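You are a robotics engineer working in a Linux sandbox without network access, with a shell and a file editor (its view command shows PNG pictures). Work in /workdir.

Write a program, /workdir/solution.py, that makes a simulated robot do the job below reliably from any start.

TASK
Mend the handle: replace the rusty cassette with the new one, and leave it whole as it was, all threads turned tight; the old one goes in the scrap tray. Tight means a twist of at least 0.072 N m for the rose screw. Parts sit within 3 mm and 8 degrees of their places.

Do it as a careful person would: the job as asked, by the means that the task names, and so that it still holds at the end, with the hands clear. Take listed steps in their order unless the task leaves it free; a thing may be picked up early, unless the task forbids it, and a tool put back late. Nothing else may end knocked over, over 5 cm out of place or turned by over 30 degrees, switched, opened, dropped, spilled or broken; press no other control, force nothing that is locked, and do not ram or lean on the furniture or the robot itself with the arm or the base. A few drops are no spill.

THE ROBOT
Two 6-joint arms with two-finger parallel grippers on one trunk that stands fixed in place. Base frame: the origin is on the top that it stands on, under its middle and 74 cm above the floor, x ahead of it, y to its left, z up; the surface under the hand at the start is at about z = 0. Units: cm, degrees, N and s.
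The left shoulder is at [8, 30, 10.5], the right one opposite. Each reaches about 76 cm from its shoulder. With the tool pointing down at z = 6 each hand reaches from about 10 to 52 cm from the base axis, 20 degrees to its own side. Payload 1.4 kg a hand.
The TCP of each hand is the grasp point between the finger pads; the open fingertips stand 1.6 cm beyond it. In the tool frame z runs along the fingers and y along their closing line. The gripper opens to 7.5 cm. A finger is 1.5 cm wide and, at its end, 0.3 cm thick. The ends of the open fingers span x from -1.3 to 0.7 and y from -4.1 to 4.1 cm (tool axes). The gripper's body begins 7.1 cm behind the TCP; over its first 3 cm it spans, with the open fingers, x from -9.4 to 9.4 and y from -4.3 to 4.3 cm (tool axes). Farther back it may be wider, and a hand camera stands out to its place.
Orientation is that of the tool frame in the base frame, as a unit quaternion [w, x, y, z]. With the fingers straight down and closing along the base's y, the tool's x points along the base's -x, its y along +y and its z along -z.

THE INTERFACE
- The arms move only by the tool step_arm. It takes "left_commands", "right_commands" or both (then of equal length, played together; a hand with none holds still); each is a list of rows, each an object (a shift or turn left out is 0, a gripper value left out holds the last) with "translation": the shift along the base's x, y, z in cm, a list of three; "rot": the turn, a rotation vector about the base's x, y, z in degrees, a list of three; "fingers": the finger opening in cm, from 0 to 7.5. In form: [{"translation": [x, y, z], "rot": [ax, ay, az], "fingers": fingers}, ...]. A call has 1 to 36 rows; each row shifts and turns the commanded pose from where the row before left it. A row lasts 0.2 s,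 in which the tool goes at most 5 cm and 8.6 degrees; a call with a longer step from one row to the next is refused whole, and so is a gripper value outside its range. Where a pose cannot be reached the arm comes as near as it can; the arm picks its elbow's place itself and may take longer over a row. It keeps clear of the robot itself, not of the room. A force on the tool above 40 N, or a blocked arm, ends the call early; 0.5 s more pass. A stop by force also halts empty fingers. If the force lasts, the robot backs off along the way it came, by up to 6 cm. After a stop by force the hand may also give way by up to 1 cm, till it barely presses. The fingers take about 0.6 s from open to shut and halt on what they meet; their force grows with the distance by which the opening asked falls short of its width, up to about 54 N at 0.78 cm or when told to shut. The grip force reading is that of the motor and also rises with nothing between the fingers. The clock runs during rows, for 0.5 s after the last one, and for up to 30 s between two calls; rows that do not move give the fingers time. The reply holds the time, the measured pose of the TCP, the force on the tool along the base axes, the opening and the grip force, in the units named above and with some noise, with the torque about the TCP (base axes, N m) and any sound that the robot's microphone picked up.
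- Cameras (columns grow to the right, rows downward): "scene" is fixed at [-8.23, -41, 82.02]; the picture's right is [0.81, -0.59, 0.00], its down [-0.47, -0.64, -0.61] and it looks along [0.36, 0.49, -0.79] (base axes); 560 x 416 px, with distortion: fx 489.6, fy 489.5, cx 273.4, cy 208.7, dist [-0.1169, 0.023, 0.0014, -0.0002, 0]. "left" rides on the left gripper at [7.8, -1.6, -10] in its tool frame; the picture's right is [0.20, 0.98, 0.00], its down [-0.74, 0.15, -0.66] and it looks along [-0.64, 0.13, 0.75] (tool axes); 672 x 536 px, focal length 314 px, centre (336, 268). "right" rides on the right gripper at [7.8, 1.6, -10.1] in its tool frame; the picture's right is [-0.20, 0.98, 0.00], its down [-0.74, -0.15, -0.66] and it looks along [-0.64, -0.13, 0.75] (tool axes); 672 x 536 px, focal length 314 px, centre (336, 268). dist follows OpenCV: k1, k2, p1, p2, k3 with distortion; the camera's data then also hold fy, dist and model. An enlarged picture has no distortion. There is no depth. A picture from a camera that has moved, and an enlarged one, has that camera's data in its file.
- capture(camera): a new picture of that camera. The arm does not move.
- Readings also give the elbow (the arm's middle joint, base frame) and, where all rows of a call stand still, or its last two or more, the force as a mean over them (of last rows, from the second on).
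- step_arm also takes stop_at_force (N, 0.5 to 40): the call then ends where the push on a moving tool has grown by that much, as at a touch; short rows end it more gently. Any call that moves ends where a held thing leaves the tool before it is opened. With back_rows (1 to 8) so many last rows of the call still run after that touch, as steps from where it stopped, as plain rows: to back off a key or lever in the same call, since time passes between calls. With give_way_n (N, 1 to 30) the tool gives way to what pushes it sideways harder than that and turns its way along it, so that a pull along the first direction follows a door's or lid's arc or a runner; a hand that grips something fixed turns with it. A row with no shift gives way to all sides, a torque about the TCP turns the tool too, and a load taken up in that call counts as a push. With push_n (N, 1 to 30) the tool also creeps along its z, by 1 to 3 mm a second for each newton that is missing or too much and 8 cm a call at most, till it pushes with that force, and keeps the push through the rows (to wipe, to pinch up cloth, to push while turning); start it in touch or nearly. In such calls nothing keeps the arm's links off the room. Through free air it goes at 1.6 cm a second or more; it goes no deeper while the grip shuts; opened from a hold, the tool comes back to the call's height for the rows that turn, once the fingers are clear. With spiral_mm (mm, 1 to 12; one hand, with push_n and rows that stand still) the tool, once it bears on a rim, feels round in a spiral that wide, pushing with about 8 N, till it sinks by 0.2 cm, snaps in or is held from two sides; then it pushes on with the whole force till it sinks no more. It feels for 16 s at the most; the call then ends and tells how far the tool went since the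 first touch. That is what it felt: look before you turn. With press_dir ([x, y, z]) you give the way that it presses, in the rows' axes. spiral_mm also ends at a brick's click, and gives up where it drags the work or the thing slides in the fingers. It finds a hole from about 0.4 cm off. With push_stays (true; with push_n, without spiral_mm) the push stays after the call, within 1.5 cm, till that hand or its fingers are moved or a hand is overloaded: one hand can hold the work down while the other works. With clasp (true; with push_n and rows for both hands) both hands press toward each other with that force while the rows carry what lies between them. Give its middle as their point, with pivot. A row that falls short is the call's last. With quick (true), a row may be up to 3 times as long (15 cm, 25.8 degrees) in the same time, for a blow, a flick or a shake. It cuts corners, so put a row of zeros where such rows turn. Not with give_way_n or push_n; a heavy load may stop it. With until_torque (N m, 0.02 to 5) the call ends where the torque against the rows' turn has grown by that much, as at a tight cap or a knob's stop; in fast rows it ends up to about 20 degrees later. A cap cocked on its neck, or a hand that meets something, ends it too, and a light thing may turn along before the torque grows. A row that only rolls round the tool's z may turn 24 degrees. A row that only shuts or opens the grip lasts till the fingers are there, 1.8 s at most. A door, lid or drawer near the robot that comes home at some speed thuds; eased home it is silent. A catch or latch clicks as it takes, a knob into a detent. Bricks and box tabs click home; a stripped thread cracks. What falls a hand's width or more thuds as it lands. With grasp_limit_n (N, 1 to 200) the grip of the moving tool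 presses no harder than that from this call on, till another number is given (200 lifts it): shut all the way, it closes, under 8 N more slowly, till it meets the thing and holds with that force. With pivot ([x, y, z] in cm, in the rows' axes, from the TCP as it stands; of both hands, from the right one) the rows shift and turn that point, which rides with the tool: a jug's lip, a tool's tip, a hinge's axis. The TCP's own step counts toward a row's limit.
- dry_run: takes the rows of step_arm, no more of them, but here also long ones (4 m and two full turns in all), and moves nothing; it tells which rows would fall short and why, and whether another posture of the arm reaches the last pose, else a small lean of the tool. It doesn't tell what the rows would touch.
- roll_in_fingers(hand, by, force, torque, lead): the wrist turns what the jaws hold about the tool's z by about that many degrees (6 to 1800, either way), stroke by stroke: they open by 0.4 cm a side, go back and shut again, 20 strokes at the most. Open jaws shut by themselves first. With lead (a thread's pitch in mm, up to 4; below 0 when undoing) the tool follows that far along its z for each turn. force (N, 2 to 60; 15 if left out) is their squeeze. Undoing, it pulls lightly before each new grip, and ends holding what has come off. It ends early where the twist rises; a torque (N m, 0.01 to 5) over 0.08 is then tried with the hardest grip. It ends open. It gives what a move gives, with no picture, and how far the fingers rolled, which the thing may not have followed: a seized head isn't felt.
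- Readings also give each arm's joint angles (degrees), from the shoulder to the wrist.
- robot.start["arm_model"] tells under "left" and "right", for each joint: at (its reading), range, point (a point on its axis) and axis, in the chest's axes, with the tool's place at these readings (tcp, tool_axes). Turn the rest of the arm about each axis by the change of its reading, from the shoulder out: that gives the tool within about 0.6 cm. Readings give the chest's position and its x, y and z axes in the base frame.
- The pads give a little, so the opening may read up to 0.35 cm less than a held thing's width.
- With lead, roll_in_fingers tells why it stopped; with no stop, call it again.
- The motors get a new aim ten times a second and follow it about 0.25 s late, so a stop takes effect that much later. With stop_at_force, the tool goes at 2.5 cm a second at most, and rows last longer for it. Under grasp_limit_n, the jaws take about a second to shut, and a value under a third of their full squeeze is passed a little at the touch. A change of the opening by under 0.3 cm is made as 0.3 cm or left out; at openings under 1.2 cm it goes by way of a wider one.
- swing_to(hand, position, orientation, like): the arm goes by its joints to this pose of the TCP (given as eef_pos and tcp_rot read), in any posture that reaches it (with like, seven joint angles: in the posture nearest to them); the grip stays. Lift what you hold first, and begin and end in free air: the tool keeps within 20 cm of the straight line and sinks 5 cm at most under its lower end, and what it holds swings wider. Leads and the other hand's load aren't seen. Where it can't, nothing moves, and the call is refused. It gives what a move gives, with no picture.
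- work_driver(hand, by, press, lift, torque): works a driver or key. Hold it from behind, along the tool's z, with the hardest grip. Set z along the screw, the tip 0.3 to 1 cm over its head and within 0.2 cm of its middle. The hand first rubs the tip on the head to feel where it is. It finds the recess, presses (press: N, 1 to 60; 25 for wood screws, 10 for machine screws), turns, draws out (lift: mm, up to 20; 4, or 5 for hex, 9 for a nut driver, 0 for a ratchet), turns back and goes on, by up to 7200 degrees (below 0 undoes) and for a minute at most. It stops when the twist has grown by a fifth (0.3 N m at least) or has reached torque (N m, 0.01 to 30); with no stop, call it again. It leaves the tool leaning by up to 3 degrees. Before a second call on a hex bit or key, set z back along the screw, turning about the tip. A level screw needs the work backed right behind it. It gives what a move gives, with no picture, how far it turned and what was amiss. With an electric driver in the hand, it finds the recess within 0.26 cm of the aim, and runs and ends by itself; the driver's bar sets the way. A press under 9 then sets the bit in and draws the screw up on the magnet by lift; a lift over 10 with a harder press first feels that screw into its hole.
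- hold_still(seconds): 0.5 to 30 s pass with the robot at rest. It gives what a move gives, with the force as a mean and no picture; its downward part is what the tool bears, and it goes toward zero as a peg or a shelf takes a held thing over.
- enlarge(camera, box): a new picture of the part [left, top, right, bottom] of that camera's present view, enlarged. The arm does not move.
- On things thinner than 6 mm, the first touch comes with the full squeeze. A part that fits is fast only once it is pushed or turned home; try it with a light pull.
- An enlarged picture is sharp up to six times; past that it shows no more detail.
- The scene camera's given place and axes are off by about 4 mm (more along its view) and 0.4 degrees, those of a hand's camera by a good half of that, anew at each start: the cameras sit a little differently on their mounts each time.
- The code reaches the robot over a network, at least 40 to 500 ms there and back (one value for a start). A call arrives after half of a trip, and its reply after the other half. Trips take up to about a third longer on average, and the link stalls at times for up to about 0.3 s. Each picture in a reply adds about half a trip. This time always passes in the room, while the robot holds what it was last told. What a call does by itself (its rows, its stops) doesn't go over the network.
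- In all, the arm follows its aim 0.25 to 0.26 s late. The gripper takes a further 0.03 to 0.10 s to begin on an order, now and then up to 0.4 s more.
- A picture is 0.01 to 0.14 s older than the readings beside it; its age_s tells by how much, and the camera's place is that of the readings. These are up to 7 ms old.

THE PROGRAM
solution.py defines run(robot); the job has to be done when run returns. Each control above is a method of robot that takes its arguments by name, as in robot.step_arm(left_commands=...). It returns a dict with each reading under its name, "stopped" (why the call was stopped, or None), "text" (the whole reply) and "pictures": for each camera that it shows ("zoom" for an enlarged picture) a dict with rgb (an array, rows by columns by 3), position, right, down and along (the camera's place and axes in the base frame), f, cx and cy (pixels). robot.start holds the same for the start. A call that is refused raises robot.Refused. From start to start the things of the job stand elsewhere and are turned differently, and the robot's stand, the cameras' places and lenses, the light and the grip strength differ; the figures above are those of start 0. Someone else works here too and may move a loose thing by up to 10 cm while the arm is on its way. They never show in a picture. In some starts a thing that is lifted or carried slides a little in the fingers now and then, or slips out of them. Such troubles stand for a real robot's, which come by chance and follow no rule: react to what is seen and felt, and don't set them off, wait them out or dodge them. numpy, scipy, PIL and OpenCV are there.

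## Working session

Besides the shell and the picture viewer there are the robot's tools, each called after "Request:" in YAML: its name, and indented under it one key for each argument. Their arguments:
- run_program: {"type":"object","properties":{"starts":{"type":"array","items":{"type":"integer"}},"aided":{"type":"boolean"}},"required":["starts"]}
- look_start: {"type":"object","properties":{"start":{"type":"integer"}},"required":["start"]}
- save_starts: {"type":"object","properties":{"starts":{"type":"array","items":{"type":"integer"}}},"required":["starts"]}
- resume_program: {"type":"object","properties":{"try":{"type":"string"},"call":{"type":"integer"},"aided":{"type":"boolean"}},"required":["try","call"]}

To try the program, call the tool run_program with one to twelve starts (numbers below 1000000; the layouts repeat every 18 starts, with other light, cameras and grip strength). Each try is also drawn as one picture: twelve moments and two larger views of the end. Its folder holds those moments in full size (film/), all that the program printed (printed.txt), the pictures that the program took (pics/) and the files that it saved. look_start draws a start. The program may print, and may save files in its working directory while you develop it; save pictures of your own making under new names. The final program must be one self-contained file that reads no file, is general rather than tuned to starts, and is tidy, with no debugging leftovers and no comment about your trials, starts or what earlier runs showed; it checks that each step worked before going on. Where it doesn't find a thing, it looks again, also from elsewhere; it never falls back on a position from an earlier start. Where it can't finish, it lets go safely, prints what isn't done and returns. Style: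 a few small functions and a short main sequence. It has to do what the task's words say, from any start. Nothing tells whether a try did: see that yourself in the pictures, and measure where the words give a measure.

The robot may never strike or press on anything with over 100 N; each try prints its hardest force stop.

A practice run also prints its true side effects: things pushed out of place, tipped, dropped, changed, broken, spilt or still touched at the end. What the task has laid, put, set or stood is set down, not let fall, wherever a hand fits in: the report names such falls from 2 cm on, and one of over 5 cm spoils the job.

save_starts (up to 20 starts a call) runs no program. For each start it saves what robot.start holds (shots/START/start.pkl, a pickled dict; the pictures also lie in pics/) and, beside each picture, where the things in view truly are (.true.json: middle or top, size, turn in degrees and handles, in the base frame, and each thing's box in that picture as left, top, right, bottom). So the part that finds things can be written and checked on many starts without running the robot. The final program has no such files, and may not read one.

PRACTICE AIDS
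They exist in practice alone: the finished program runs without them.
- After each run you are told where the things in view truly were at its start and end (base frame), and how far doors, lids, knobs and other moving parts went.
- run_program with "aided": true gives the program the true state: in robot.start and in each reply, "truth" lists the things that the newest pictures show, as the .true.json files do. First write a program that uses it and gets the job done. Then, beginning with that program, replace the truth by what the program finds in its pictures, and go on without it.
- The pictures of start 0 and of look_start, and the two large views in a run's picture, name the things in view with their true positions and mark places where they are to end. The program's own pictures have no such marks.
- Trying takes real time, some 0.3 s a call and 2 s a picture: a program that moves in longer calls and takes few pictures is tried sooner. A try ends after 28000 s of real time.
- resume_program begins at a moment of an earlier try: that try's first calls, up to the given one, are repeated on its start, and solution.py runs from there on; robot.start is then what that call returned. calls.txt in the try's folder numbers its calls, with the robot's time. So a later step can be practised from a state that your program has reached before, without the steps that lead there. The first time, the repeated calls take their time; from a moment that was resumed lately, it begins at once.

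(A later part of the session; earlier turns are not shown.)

View /workdir/tmp/m.png

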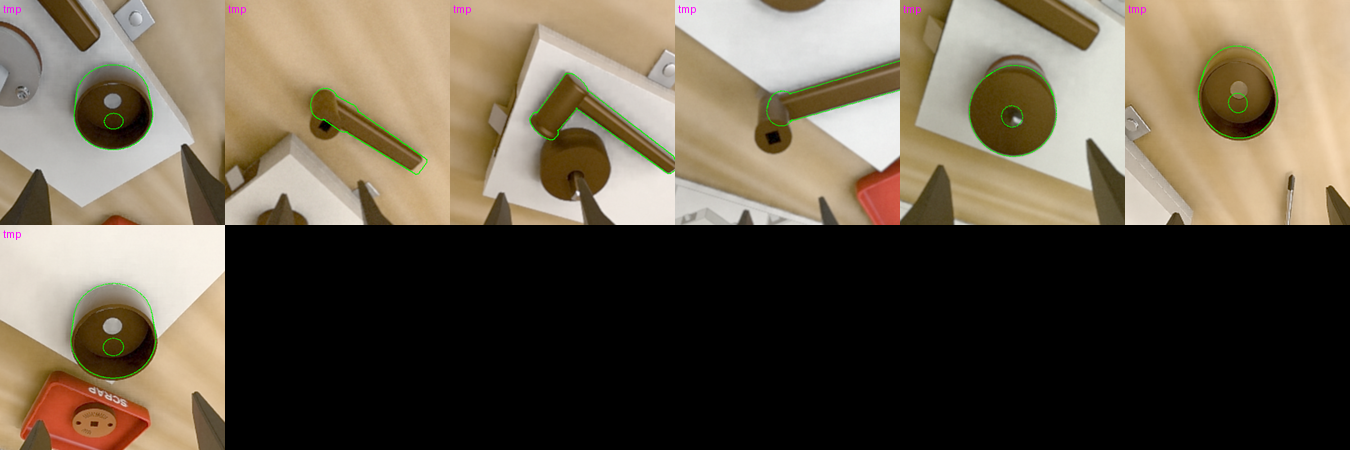

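```bash
cd /workdir && wc -l src/*.py final_v1.py && cat build.sh
```

```text
   122 src/1_geo.py
   151 src/2_see.py
   325 src/2_shape.py
   286 src/3_hand.py
   708 src/4_job.py
    75 src/dev.py
     8 src/dev_end.py
  1450 final_v1.py
  3125 total
if [ "$1" = final ]; then cat src/[1-4]_*.py | grep -v '#DEV$' > solution.py; else cat src/[1-4]_*.py src/dev.py $@ src/dev_end.py > solution.py; fi
python3 -m py_compile solution.py
```

```bash
cd /workdir && cat src/1_geo.py src/2_see.py
```

```text
"""Replace the rusty spring cassette of a door handle.

Lever and cover are pulled off, the screws are undone with the fingertips and travel in the rose
plate, the cassettes are swapped, and all is put back. Units are cm, degrees and N. Poses are 4x4
matrices in the door's frame: the base's axes, with the origin on the table under the spindle.
"""
from contextlib import suppress
from dataclasses import dataclass
from itertools import chain, groupby, islice, product

import cv2
import numpy as np
from numpy.linalg import inv, norm
from scipy import ndimage
from scipy.optimize import least_squares
from scipy.spatial.transform import Rotation

DOOR_TOP, PLATE_TOP, SPINDLE_TOP = 3.5, 5.3, 8.5
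DOOR = np.array([[-7, -6, DOOR_TOP], [7, -6, DOOR_TOP], [7, 15, DOOR_TOP], [-7, 15, DOOR_TOP]])
SCREWS = (1.8, -1.8)        # their places along y
PITCH, THREAD = .08, 6.6    # a screw's rise a turn, and its turns from tight to loose
TIGHT_TOP, LOOSE_TOP = 5.7, 6.2   # the height of a screw's top
TIP = 1.6                   # from the TCP to the fingertips
TIGHT = 0.072               # N m


class Failed(Exception):
    """A step did not work."""


class Stuck(Failed):
    """A part does not come off."""


class Askew(Exception):
    """The plate's screws do not meet their threads."""


# ---------------------------------------------------------------- geometry

def rot(vector):
    return cv2.Rodrigues(np.radians(np.asarray(vector, float)))[0]


def rotvec(R):
    return np.degrees(cv2.Rodrigues(R)[0].ravel())


def pose(p=(0, 0, 0), R=np.eye(3)):
    T = np.eye(4)
    T[:3, :3], T[:3, 3] = R, p
    return T


def flat(x, y, z, yaw=0):
    return pose([x, y, z], rot([0, 0, yaw]))


def nudge(x):
    return pose(x[:3], rot(x[3:6]))


def nudges(steps, middle):
    """Poses that shift, and turn about the middle round y, x and z."""
    poses = np.tile(np.eye(4), (len(steps), 1, 1))
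    poses[:, :3, :3] = Rotation.from_euler("yxz", steps[:, 3:], degrees=True).as_matrix()
    poses[:, :3, 3] = steps[:, :3] + middle - poses[:, :3, :3] @ middle
    return poses


def about(point, vector):
    R = rot(vector)
    return pose(point - R @ point, R)


def raised(T, dz):
    return pose([0, 0, dz]) @ T


def at_height(T, z):
    return raised(T, z - T[2, 3])


def down(yaw, lean=0):
    """Fingers down, the camera looking toward yaw, and the fingers leaning that way."""
    return rot([0, 0, yaw]) @ rot([0, -lean, 0]) @ np.diag([-1.0, 1, -1])


def apply(T, points):
    return np.asarray(points, float) @ T[:3, :3].T + T[:3, 3]


def unit(v):
    return v / np.maximum(norm(v, axis=-1, keepdims=True), 1e-9)


def wrap(angle, period=360):
    return (angle + period / 2) % period - period / 2


def heading(v):
    return np.degrees(np.arctan2(v[1], v[0]))


def yaw_of(T):
    return heading(T[:, 1]) - 90


def tilt_of(T):
    return np.degrees(np.arccos(np.clip(T[2, 2], -1, 1)))


def grid(*axes):
    return np.stack(np.meshgrid(*axes, indexing="ij"), -1).reshape(-1, len(axes))


def outside(points, x0, x1, y0, y1):
    """How far the points lie outside a rectangle, seen from above."""
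    x, y = points[..., 0], points[..., 1]
    return np.hypot(x - np.clip(x, x0, x1), y - np.clip(y, y0, y1))


# ---------------------------------------------------------------- pictures

class View:
    """A picture with its camera's pose T; log holds the colours' logarithms."""

    def __init__(self, picture):
        u, _, vt = np.linalg.svd(np.transpose([picture["right"], picture["down"], picture["along"]]))
        self.T = pose(picture["position"], u @ vt)
        self.f, self.centre = picture["f"], np.array([picture["cx"], picture["cy"]]) - .5
        rgb = np.ascontiguousarray(picture["rgb"])
        if picture.get("dist") is not None:
            K = np.array([[self.f, 0, self.centre[0]], [0, picture["fy"], self.centre[1]], [0, 0, 1]])
            rgb = cv2.undistort(rgb, K, np.array(picture["dist"], float))
        self.size = np.array(rgb.shape[1::-1])
        self.log = np.log(rgb.astype(np.float32) + 8)

    def project(self, points, camera=None):
        c = apply(inv(self.T if camera is None else camera), points)
        return self.centre + self.f * c[..., :2] / np.maximum(c[..., 2:], .5)

    def rays(self, pixels):
        xy = (np.asarray(pixels, float) - self.centre) / self.f
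        return np.concatenate([xy, np.ones_like(xy[..., :1])], -1)

    def hit(self, pixels, z, camera=None):
        """Where the pixels' rays meet the plane at height z."""
        T = self.T if camera is None else camera
        rays = self.rays(pixels) @ T[:3, :3].T
        return T[:3, 3] + rays * (z - T[2, 3]) / rays[..., 2:]

    def shows(self, pixels, margin=3):
        return np.all((pixels > margin) & (pixels < self.size - 1 - margin), axis=-1)

    def scale(self, point):
        """Pixels a cm at the point."""
        return self.f / max(apply(inv(self.T), point)[2], 1)

    def blurred(self, sigma):
        return cv2.GaussianBlur(self.log, (0, 0), sigma)


def sample(image, pixels):
    return np.concatenate([cv2.remap(image, rows, None, cv2.INTER_LINEAR, borderMode=cv2.BORDER_REPLICATE)
                           for rows in np.array_split(pixels.astype(np.float32), len(pixels) // 30000 + 1)])


def placed(points, places):
    """The points at each of the places (x, y, z, yaw)."""
    turned = (points[:, 0] + 1j * points[:, 1]) * np.exp(1j * np.radians(places[:, 3:]))
    return np.stack([turned.real, turned.imag, 0 * turned.real + points[:, 2]], -1) + places[:, None, :3]


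def mean_at(view, image, points, places, unseen):
    """For each place, the image's mean over the points."""
    pixels = view.project(placed(points, places))
    return np.where(view.shows(pixels), sample(image, pixels), unseen).mean(1)


def match_door(view, places):
    """The place that best shows a white slab with a dark brown handle on it and none round it."""
    image = view.blurred(1)
    pale, light = image[..., 2] - image[..., 0], image[..., 1]
    bright = light > np.percentile(light, 60) - .7
    wood, white = np.percentile(pale[bright], [20, 97])
    slab = np.clip((pale - wood) / (white - wood) * 3 - 1, 0, 1).astype(np.float32) * bright
    brown = (~bright & (pale < (wood + white) / 2)).astype(np.float32)
    table = (1 - slab) * np.where(bright, 1, .5).astype(np.float32)
    points = grid(np.arange(-8, 8.1, 2), np.linspace(-7, 16, 12), [DOOR_TOP])
    within = outside(points, -7, 7, -6, 15) == 0
    handle = np.r_[grid([-1.5, 0, 1.5], [-1.5, 0, 1.5], [6.1]), grid([0], np.arange(11), [9.8])]
    score = (mean_at(view, slab, points[within], places, .4) + mean_at(view, table, points[~within], places, .5)
             + .7 * mean_at(view, brown, handle, places, .2))
    return flat(*places[score.argmax()])


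def door_edges(view, reach):
    """The edges of the door's top, each as (number, two rays through it, its doubt in pixels)."""
    image = view.blurred(.8)
    pixels = view.project(grid(np.linspace(-5, 5, 15), np.linspace(-4, 13, 21), [DOOR_TOP]))
    pixels = pixels[view.shows(pixels)]
    if len(pixels) < 10:
        return []
    colours = sample(image, pixels[None])[0]
    white = np.median(colours[colours[:, 2] >= np.percentile(colours[:, 2], 90) - .2], axis=0)
    edges = []
    for k in range(4):
        a, b = DOOR[k], DOOR[(k + 1) % 4]
        points = np.linspace(a, b, 100)[2:-2]
        points = points[view.shows(view.project(points), -reach / 2)]
        pixels = view.project(points)
        if len(points) < 12 or norm(pixels[-1] - pixels[0]) < 30:
            continue
        normal = unit(pixels[-1] - pixels[0])[::-1] * [1, -1]
        normal *= np.sign(normal @ (view.project(points[0] + np.cross(b - a, [0, 0, .01])) - pixels[0]))
        face = np.mean((view.project(points - [0, 0, DOOR_TOP]) - pixels) @ normal)
        found = white_edge(view, image, white, pixels[0], pixels[-1], normal, reach, face > 4)
        if found is not None:
            edges.append((k, unit(view.rays(found)), .3 if face < 0 else 3 if face < 5 else .6))
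    return edges


def white_edge(view, image, white, start, end, normal, reach, innermost):
    """Two pixels on the straight line near start-end at which the white ends, or None."""
    count = int(norm(end - start) / 3)
    base, offsets, each = np.linspace(start, end, count), np.arange(-reach - 6, reach + 7), np.arange(count)
    pixels = base[:, None] + offsets[:, None] * normal
    profile = sample(image, pixels)
    drop = -np.gradient(profile[..., 1:].mean(-1), axis=1)
    inner, outer = np.roll(profile, 3, 1), np.roll(profile, -4, 1)
    votes = (np.clip(drop / .03, 0, 1) * view.shows(pixels) * (outer[..., 0] > inner[..., 0] - .8)
             * (abs(inner[..., 2] - inner[..., 0] - white[2] + white[0]) < .13) * (inner[..., 2] > white[2] - .6))
    ends = grid(*[np.arange(2 * reach + 1) + 6] * 2)
    lines = np.rint(np.linspace(ends[:, 0], ends[:, 1], count).T).astype(int)
    score = (votes * (1 + drop))[each, lines].sum(1)
    best, rivals = score.argmax(), score * np.all(ends < ends[score.argmax()] - 3, axis=1)
    if innermost and rivals.max() > score[best] / 2:
        best = rivals.argmax()
    near = lines[best][:, None] + np.arange(-2, 3)
    peak = near[each, drop[each[:, None], near].argmax(1)]
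    before, at, after = (drop[each, peak + i] for i in (-1, 0, 1))
    offset = offsets[peak] + (before - after) / 2 / np.minimum(before - 2 * at + after, -1e-6)
    good = (votes[each, peak] > .4) & (at >= before) & (at >= after)
    for tolerance in (1.5, 1, .7, .7):
        if good.sum() < max(10, count / 6):
            return None
        line = np.polyfit(each[good], offset[good], 1)
        good &= abs(np.polyval(line, each) - offset) < tolerance
    along = each[good].mean() + each[good].std() * np.array([-1, 1])
    return start + np.outer(along / (count - 1), end - start) + np.outer(np.polyval(line, along), normal)


def edge_misfit(camera, edges):
    return np.concatenate([rays @ camera[:3, :3].T @ unit(np.cross(DOOR[k] - camera[:3, 3], DOOR[(k + 1) % 4] - DOOR[k]))
                           * 314 / doubt for k, rays, doubt in edges])


def fingertip(view):
    """The pixel of the near corner of the dark finger in an enlarged picture, or None."""
    red = view.blurred(1.5)[..., 0]
    finger, ground = np.percentile(red[len(red) * 4 // 5:], 8), np.percentile(red, 60)
    labels, _ = ndimage.label(red < .35 * finger + .65 * ground)
    if ground - finger < .5 or not labels[-1].any():
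        return None
    rows, columns = np.nonzero(labels == np.bincount(labels[-1][labels[-1] > 0]).argmax())
    points = view.hit(np.c_[columns, rows], TIP, view.mount)
    front = points[:, 0].max()
    if not .3 < np.ptp(points[points[:, 0] > front - .4, 1]) < .85:
        return None
    return view.project([front, points[points[:, 0] > front - .06, 1].mean(), TIP], view.mount)
```

```bash
cd /workdir && cat src/2_shape.py
```

```text
# ---------------------------------------------------------------- shapes

def ring(radius, z, y=0, count=48):
    a = np.arange(count) * 2 * np.pi / count
    return np.c_[radius * np.cos(a), y + radius * np.sin(a), z + 0 * a]


def drum(*profile):
    return np.concatenate([ring(radius, z) for radius, z in profile])


def square(side, z):
    return apply(flat(0, 0, z, 45), ring(side / 2 ** .5, 0, count=4))


def bar(half, bottom, top, length, bevel):
    return np.r_[grid([-half, half], [0, length - bevel], [bottom + bevel, top - bevel]),
                 grid([bevel - half, half - bevel], [0, length - bevel], [bottom, top]),
                 grid([bevel - half, half - bevel], [length], [bottom + bevel, top - bevel])]


def along(loops, step=.1):
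    """Points at even steps along closed lines, and the line's direction at each."""
    points, directions = [], []
    for loop in loops:
        sides = np.roll(loop, -1, 0) - loop
        ends = np.cumsum(norm(sides, axis=1))
        at = np.arange(step / 2, ends[-1], step)
        side = np.searchsorted(ends, at)
        directions.append(unit(sides[side]))
        points.append(loop[side] + sides[side] - (ends[side] - at)[:, None] * directions[-1])
    return np.concatenate(points), np.concatenate(directions)


def outline(view, T, bodies):
    """The outline of convex bodies at T as the view shows it, in their own frame."""
    pixels = [view.project(apply(T, body)).astype(np.float32) for body in bodies]
    hulls = [cv2.convexHull(each, returnPoints=False).ravel() for each in pixels]
    parts = []
    for body, hull in zip(bodies, hulls):
        points, directions = along([body[hull]])
        free = [all(cv2.pointPolygonTest(each[other], tuple(pixel), True) < 1 for each, other in zip(pixels, hulls))
                for pixel in view.project(apply(T, points))]
        parts.append((points[free], directions[free]))
    return tuple(map(np.concatenate, zip(*parts)))


def slopes(view, sigma):
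    """The colours' gradients as complex numbers, in units of the picture's grain."""
    down_, right = np.gradient(view.blurred(sigma), axis=(0, 1))
    slope = right + 1j * down_
    return slope / (3 * np.median(norm(slope[::4, ::4], axis=-1)) + .003)


def sample_complex(image, pixels):
    return sample(image.real, pixels) + 1j * sample(image.imag, pixels)


def normals(view, points, directions):
    return unit(view.project(points + .01 * directions) - view.project(points)) @ [1j, -1]


def on_edges(view, T, lines, places, blur):
    """For each of the places in the frame T, how well the lines run along edges there, up to 1."""
    slope = slopes(view, 1.5)
    field = ndimage.gaussian_filter((slope ** 2).sum(-1) / (norm(slope, axis=-1) ** 2 + 1), blur)
    points, ahead = (apply(T, placed(each, places)) for each in (lines[0], lines[0] + lines[1]))
    pixels = view.project(points)
    score = (sample_complex(field, pixels) / normals(view, points, ahead - points) ** 2).real
    return (score * view.shows(pixels)).mean(1)


def peaks(places, score, apart, least):
    """Up to three of the places that score best and lie apart, as poses."""
    for _ in range(3):
        if score.max() > least:
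            best = places[score.argmax()]
            peaks.score = score.max()  #DEV
            yield flat(*best)
            score = np.where(norm(places[:, :2] - best[:2], axis=1) < apart, -1, score)


def matches(view, T, lines, places, blur, least=-1):
    """The poses near T at which the lines run best along edges."""
    score = on_edges(view, T, lines, places, blur * view.scale(T[:3, 3]))
    return (T @ place for place in peaks(places, score, .25, least))


def nearest_edges(view, slope, points, directions, reach):
    """For each point of a line: whether an edge runs near it, its pixel, and the way to its brighter side."""
    normal, offsets = normals(view, points, directions), np.arange(-reach - 1, reach + 2)
    across = np.c_[normal.real, normal.imag]
    pixels = view.project(points)[:, None] + offsets[:, None] * across[:, None]
    turned = sample_complex(slope, pixels) / normal[:, None, None]
    strength, sideways = norm(turned.real, axis=-1), norm(turned.imag, axis=-1)
    crests = ((strength >= np.roll(strength, 1, 1)) & (strength >= np.roll(strength, -1, 1)) & (strength > .7)
              & (sideways < .5 * strength) & (abs(offsets) <= reach) & view.shows(pixels))
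    each, peak = np.arange(len(points)), np.argmax(crests * np.log1p(strength) / (1 + (offsets / reach) ** 2), 1)
    before, at, after = (strength[each, peak + i] for i in (-1, 0, 1))
    shift = np.clip((before - after) / 2 / np.minimum(before - 2 * at + after, -1e-6), -1, 1)
    brighter = np.sign(turned.real[each, peak].sum(-1))
    return crests[each, peak], pixels[each, peak] + shift[:, None] * across, brighter[:, None] * across


def fit_edges(view, T, lines_at, doubt, blur):
    """Fits a pose near T, and how far light bleeds over edges. Gives it and the share of the lines seen."""
    slope, x, doubt = slopes(view, 1.2), np.zeros(7), np.r_[doubt, 1]
    for reach in (8, 5, 3, 2):
        now = T @ nudge(x)
        points, directions = lines_at(now)
        seen, edge, across = nearest_edges(view, slope, apply(now, points), directions @ now[:3, :3].T, reach)

        def misfit(x):
            return ((view.project(apply(T @ nudge(x), points)) - edge) * across).sum(1)[seen] - x[6]

        for _ in range(2):
            weight = 1 / (1 + (3 * misfit(x) / reach) ** 2)
            x = least_squares(lambda x: np.r_[weight * misfit(x) / blur, x / doubt], x, method="lm", ftol=1e-3).x
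    fit_edges.x = x  #DEV
    shown = view.shows(view.project(apply(now, points))).mean()
    return T @ nudge(x), np.sum(abs(misfit(x)) < 1.5) / len(points) / max(shown, .7)


def rim_contrast(view, image, body, poses, gap):
    """For each pose of a convex body: the image's fall across its outline, summed along it, and the outline's length."""
    ways = ring(1, 0, count=24)[:, :2]
    pixels = view.project(body @ poses[:, :3, :3].transpose(0, 2, 1) + poses[:, None, :3, 3])
    corners = np.take_along_axis(pixels, (pixels @ ways.T).argmax(1)[..., None], 1)
    sides, outward = np.roll(corners, -1, 1) - corners, gap * unit(ways + np.roll(ways, -1, 0))
    fall = sum(sample(image, corners + share * sides - outward) - sample(image, corners + share * sides + outward)
               for share in (.17, .5, .83)) / 3
    return np.array([fall * norm(sides, axis=-1), norm(sides, axis=-1) + 1e-3]).sum(-1)


@dataclass(eq=False)
class Part:
    """A thing whose frame T lies at the middle of its underside, and has no yaw when it is mounted."""
    name: str
    colours: tuple          # the least and most logarithms of red and blue over green, and of green over the picture's
    radius: float
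    height: float
    seat: float = 0         # the height of its underside when mounted
    tip: float = 0          # the fingertips' height over its underside when it is held
    box: tuple = (0, 0, 0, 0)   # seen from above, it reaches its radius beyond this rectangle
    bodies: tuple = ()      # convex clouds of points
    marks: tuple = ()       # closed lines on its top
    mouth: tuple = ()       # and on its underside, if that looks different
    hanging: tuple = ()     # the lower ends of what it takes along
    period: int = 180       # it is the same after this turn
    turns: tuple = (0,)     # the yaws at which it is sought
    yaws: tuple = tuple(range(-180, 180, 15))   # from where it can be gripped
    snaps: bool = False     # it is a push fit
    blur: float = 2.5       # the doubt of its edges in pixels
    T: np.ndarray = None

    def mounted(self):
        return [flat(0, 0, self.seat, yaw) for yaw in range(0, 360, self.period)]

    def solid(self):
        return (self.T, *self.box, self.radius, self.T[2, 3] + max(self.height, 1.7))

    def band(self, low, high, step):
        """Points at its top's height that lie between low and high beyond its outline."""
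        x0, x1, y0, y1 = np.add(self.box, np.array([-1, 1, -1, 1]) * (self.radius + high))
        points = grid(*(np.linspace(a, b, int((b - a) / step) + 2) for a, b in ((x0, x1), (y0, y1))), [self.height])
        beyond = outside(points, *self.box) - self.radius
        return points[(beyond >= low) & (beyond <= high + .01)]

    def underside(self):
        """Points under and round it, and under what hangs from it."""
        points = self.band(-9, 0, .5) * [1, 1, 0]
        points[points[:, 1] > 2 * self.radius, 2] = 2.8     # a bar
        return np.concatenate([points, *self.bodies, *self.hanging])

    def lines(self, view, T, marks=None):
        shown = self.mouth if self.mouth and apply(inv(T), view.T[:3, 3])[2] < 0 else self.marks[:marks]
        lines = [outline(view, T, self.bodies)] + [along([mark]) for mark in shown]
        return tuple(map(np.concatenate, zip(*lines)))

    def fits(self, view, T, reach, turn, count):
        """So many poses, at most reach and turn from T, that fit its edges, each with the share that it explains."""
        if self.marks and on_spindle(T) and T[2, 3] < SPINDLE_TOP - .8:
            turn = 0    # the spindle holds its yaw, and hides the hole that tells it
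        shifts = np.linspace(-reach, reach, 2 * int(reach / .12) + 1)
        doubt = np.array([reach / 2, reach / 2, .2, 3, 3, 6 if turn else .01])
        lines = [each[::3] for each in self.lines(view, T, marks=1 if turn > 15 else None)]
        places = grid(shifts, shifts, [0], range(-12, 13, 2) if any(self.box) else [0])
        for T in islice(matches(view, T, lines, places, .08), count):
            if self.marks:  # the first is round, and the others tell its yaw
                T, share = fit_edges(view, T, lambda T: self.lines(view, T, marks=1), doubt * [1, 1, 1, 1, 1, .01], self.blur)
            if self.marks[1:]:
                T = next(matches(view, T, along(self.marks[1:]), grid([0], [0], [0], range(-turn, turn + 1, 2)), .03))
            if len(self.marks) != 1:
                T, share = fit_edges(view, T, lambda T: self.lines(view, T), doubt, self.blur)
            yield T, share

    def measure(self, view, guesses, reach, turn, least):
        """Its pose near one of the guesses, if at least that share of its edges is seen there, or None."""
        best, most = None, 0
        for i, guess in enumerate(guesses):
            for T, share in self.fits(view, guess, reach, turn, 1 if i else 3):
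                score = share - .12 * min(norm((T - guess)[:3, 3]) / reach, 1.5)
                if share > least and score > most + self.blur / 50 and (T - guess)[2, 3] > -.8:
                    best, most = T, score
                    self.share = share  #DEV
                    if share > .87:
                        return best
        return best

    def alike(self, view):
        """How like the part's colour each pixel is, up to 1."""
        image = view.blurred(.8)
        colours = np.dstack([image[..., [0, 2]] - image[..., 1:2], image[..., 1] - np.percentile(image[..., 1], 60)])
        return np.exp(-norm((colours - np.clip(colours, *self.colours)) / [.1, .1, .2], axis=-1) ** 2).astype(np.float32)

    def likeness(self, view, T):
        return mean_at(view, self.alike(view), self.band(-9, -.3, .8), np.array([[*T[:3, 3], yaw_of(T)]]), .3)[0]

    def likely(self, view, places):
        """The places at which the picture looks like the part, the best first."""
        alike, step = self.alike(view), 1.6 if self.box[0] else .8
        places = places[view.shows(view.project(places[:, :3])) & (unit(view.T[:3, 3] - places[:, :3])[:, 2] > .55)]
        within = mean_at(view, alike, self.band(-9, -.3, step), places, .3) if len(places) else np.zeros(0)
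        places, within = places[within > .4], within[within > .4]
        if not len(places):
            return []
        score = within - mean_at(view, alike, self.band(.8, 1.9, step), places, .1)
        if not any(self.box):
            score += on_edges(view, np.eye(4), along([ring(self.radius, self.height)], .4), places, 2)
        return list(peaks(places, score, 2, .35))

    def tumbled(self, view, T):
        """Tilted poses round T whose outlines take in its colour, the best first. Thirty guesses climb at once."""
        def scores(poses):
            fall, length = sum(rim_contrast(view, image, points[::2], poses, gap * scale) for points in self.bodies)
            lowest = (poses[:, 2, :3] @ body.T).min(1) + poses[:, 2, 3]
            return fall / length - abs(lowest - np.clip(lowest, -.2, SPINDLE_TOP - 2)) - (poses[:, 2, 2] < 0) * is_round

        body, alike, scale = np.concatenate(self.bodies), self.alike(view), view.scale(T[:3, 3])
        best, middle = np.repeat(raised(T, .7)[None], 30, 0), (body.min(0) + body.max(0)) / 2
        random, is_round = np.random.default_rng(0), not any(self.box)
        wide = (1.3, 1.3, 1.3, 40, 40, 0) if is_round else (3, 3, 1, 90, 12, 180)
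        for i, gap in enumerate(np.maximum(.55 * .82 ** np.arange(11), .15)):
            image = cv2.GaussianBlur(alike, (0, 0), gap * scale / 2)
            steps = random.normal(size=(30, 150 if i else 1500, 6))
            steps *= np.minimum(wide, (.8, .8, .8, 30, 30, 10)) * .72 ** i if i else wide
            steps[:, 0] = 0
            poses = np.array([each @ nudges(some, middle) for each, some in zip(best, steps)])
            score = np.array([scores(each) for each in poses])
            best, score = poses[range(30), score.argmax(1)], score.max(1)
        for _ in range(3):
            if score.max() > .42:
                self.score = score.max()  #DEV
                found = best[score.argmax()]
                yield from (found @ about(middle, [0, turn, 0]) for turn in (0, 180)[:1 + len(self.mouth)])
                score[norm(best[:, :3, 2] - found[:3, 2], axis=1) < .2] = 0


class Tray(Part):
    def mounted(self):
        return []

    def measure(self, view, guesses, *_):
        """The pose nearest to the guess that takes in the ground under its colour, some of which may be hidden, or None."""
        guess = next(guesses)
        ground = grid(*[np.arange(-12, 12, .2)] * 2, [0], [0]) + [*guess[:2, 3], 0, 0]
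        covered = mean_at(view, self.alike(view), grid([0], [0], [0, self.height]), ground, 0) > .75
        covered = ndimage.binary_opening(covered.reshape(120, 120), iterations=2).ravel()
        if covered.sum() < 900:
            return None
        points = apply(inv(guess), ground[covered, :3][::7])
        places = grid(*[np.arange(-3, 3.1, .2)] * 2, [0], range(-10, 11, 2))
        within = (outside(placed(points, places), -5.9, 5.9, -4.9, 4.9) == 0).mean(1)
        best = np.argmax(within - norm(places * [.01, .01, 0, .002], axis=1))
        self.share = within[best], covered.sum()  #DEV
        return guess @ inv(flat(*places[best])) if within[best] > .93 else None


def screw_head(view, T):
    """Where in the frame T the top of a screw's head is; not a number if none is seen near its origin."""
    found = T
    for reach, step in ((.45, .025), (.04, .008)):
        places = grid(*[np.arange(-reach, reach, step)] * 2, [0], [0])
        found = next(matches(view, found, along([ring(.29, 0), ring(.36, 0)], .06), places, .015, .4), None)
        if found is None:
            return np.full(3, np.nan)
    return (inv(T) @ found)[:3, 3]


def screw_heads(view, T, top):
    """How far each screw's head seems to be from its place in the frame T, with its top at that height."""
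    return [screw_head(view, T @ pose([0, y, top])) for y in SCREWS]


def handle_parts():
    brown = (.25, -1.5, -3), (.65, -.5, -1.05)
    cassette = dict(radius=2.44, height=1, seat=3.5, tip=.15, bodies=(drum((2.44, 0), (2.44, 1)),),
                    marks=(ring(2.44, 1), square(.86, 1), *(ring(.3, 1, y) for y in SCREWS)))
    return [
        Part("lever", brown, 1, 4, 6.1, 2, (0, 0, 0, 10), period=360, turns=range(0, 360, 10), yaws=(-90, 90), snaps=True, blur=14,
             bodies=(drum((1.2, 0), (1.2, .3)), drum((1, 0), (1, 3.88), (.85, 4.03)), bar(.85, 2.85, 3.82, 11, .2))),
        Part("cover", brown, 2.84, 2.6, 3.5, .9, period=360, yaws=tuple(range(18, 360, 36)), snaps=True,
             bodies=(drum((2.83, 0), (2.85, 2.25), (2.7, 2.6)),), marks=(ring(.68, 2.6),), mouth=(ring(2.6, 0),)),
        Part("plate", ((-.1, -.2, -.8), (.15, .1, -.15)), 2.5, .8, 4.5, .3,
             yaws=(*range(-45, 46, 15), *range(135, 226, 15)),
             bodies=(drum((2.5, 0), (2.5, .8)),), marks=(ring(2.5, .8), square(.86, .8)),
             hanging=[ring(.25, -1.7, y, 6) for y in SCREWS]),
        Part("rusty cassette", ((.5, -1.2, -1.5), (1, -.5, -.2)), **cassette),
        Part("new cassette", ((-2, .15, -1.5), (-.25, 1, .5)), **cassette),
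        Tray("tray", ((.9, -1.3, -3), (2.5, .3, 1)), .7, 2.2, box=(-5.3, 5.3, -4.3, 4.3), turns=range(0, 180, 10),
             bodies=(grid([-9, 9], [-8, 8], [0, 2.2]),))]


def on_spindle(T):
    return norm(T[:2, 3]) < .6


def resting(part, origin, yaw=0):
    """The places (x, y, z, yaw) on the table and the door at which a part may lie."""
    step = .8 if any(part.box) else .35
    places = grid(np.arange(4, 58, step), np.arange(-54, 46, step), [0], np.add(part.turns, yaw)) - np.r_[origin, 0]
    places[outside(places, -7, 7, -6, 15) == 0, 2] = DOOR_TOP
    return places
```

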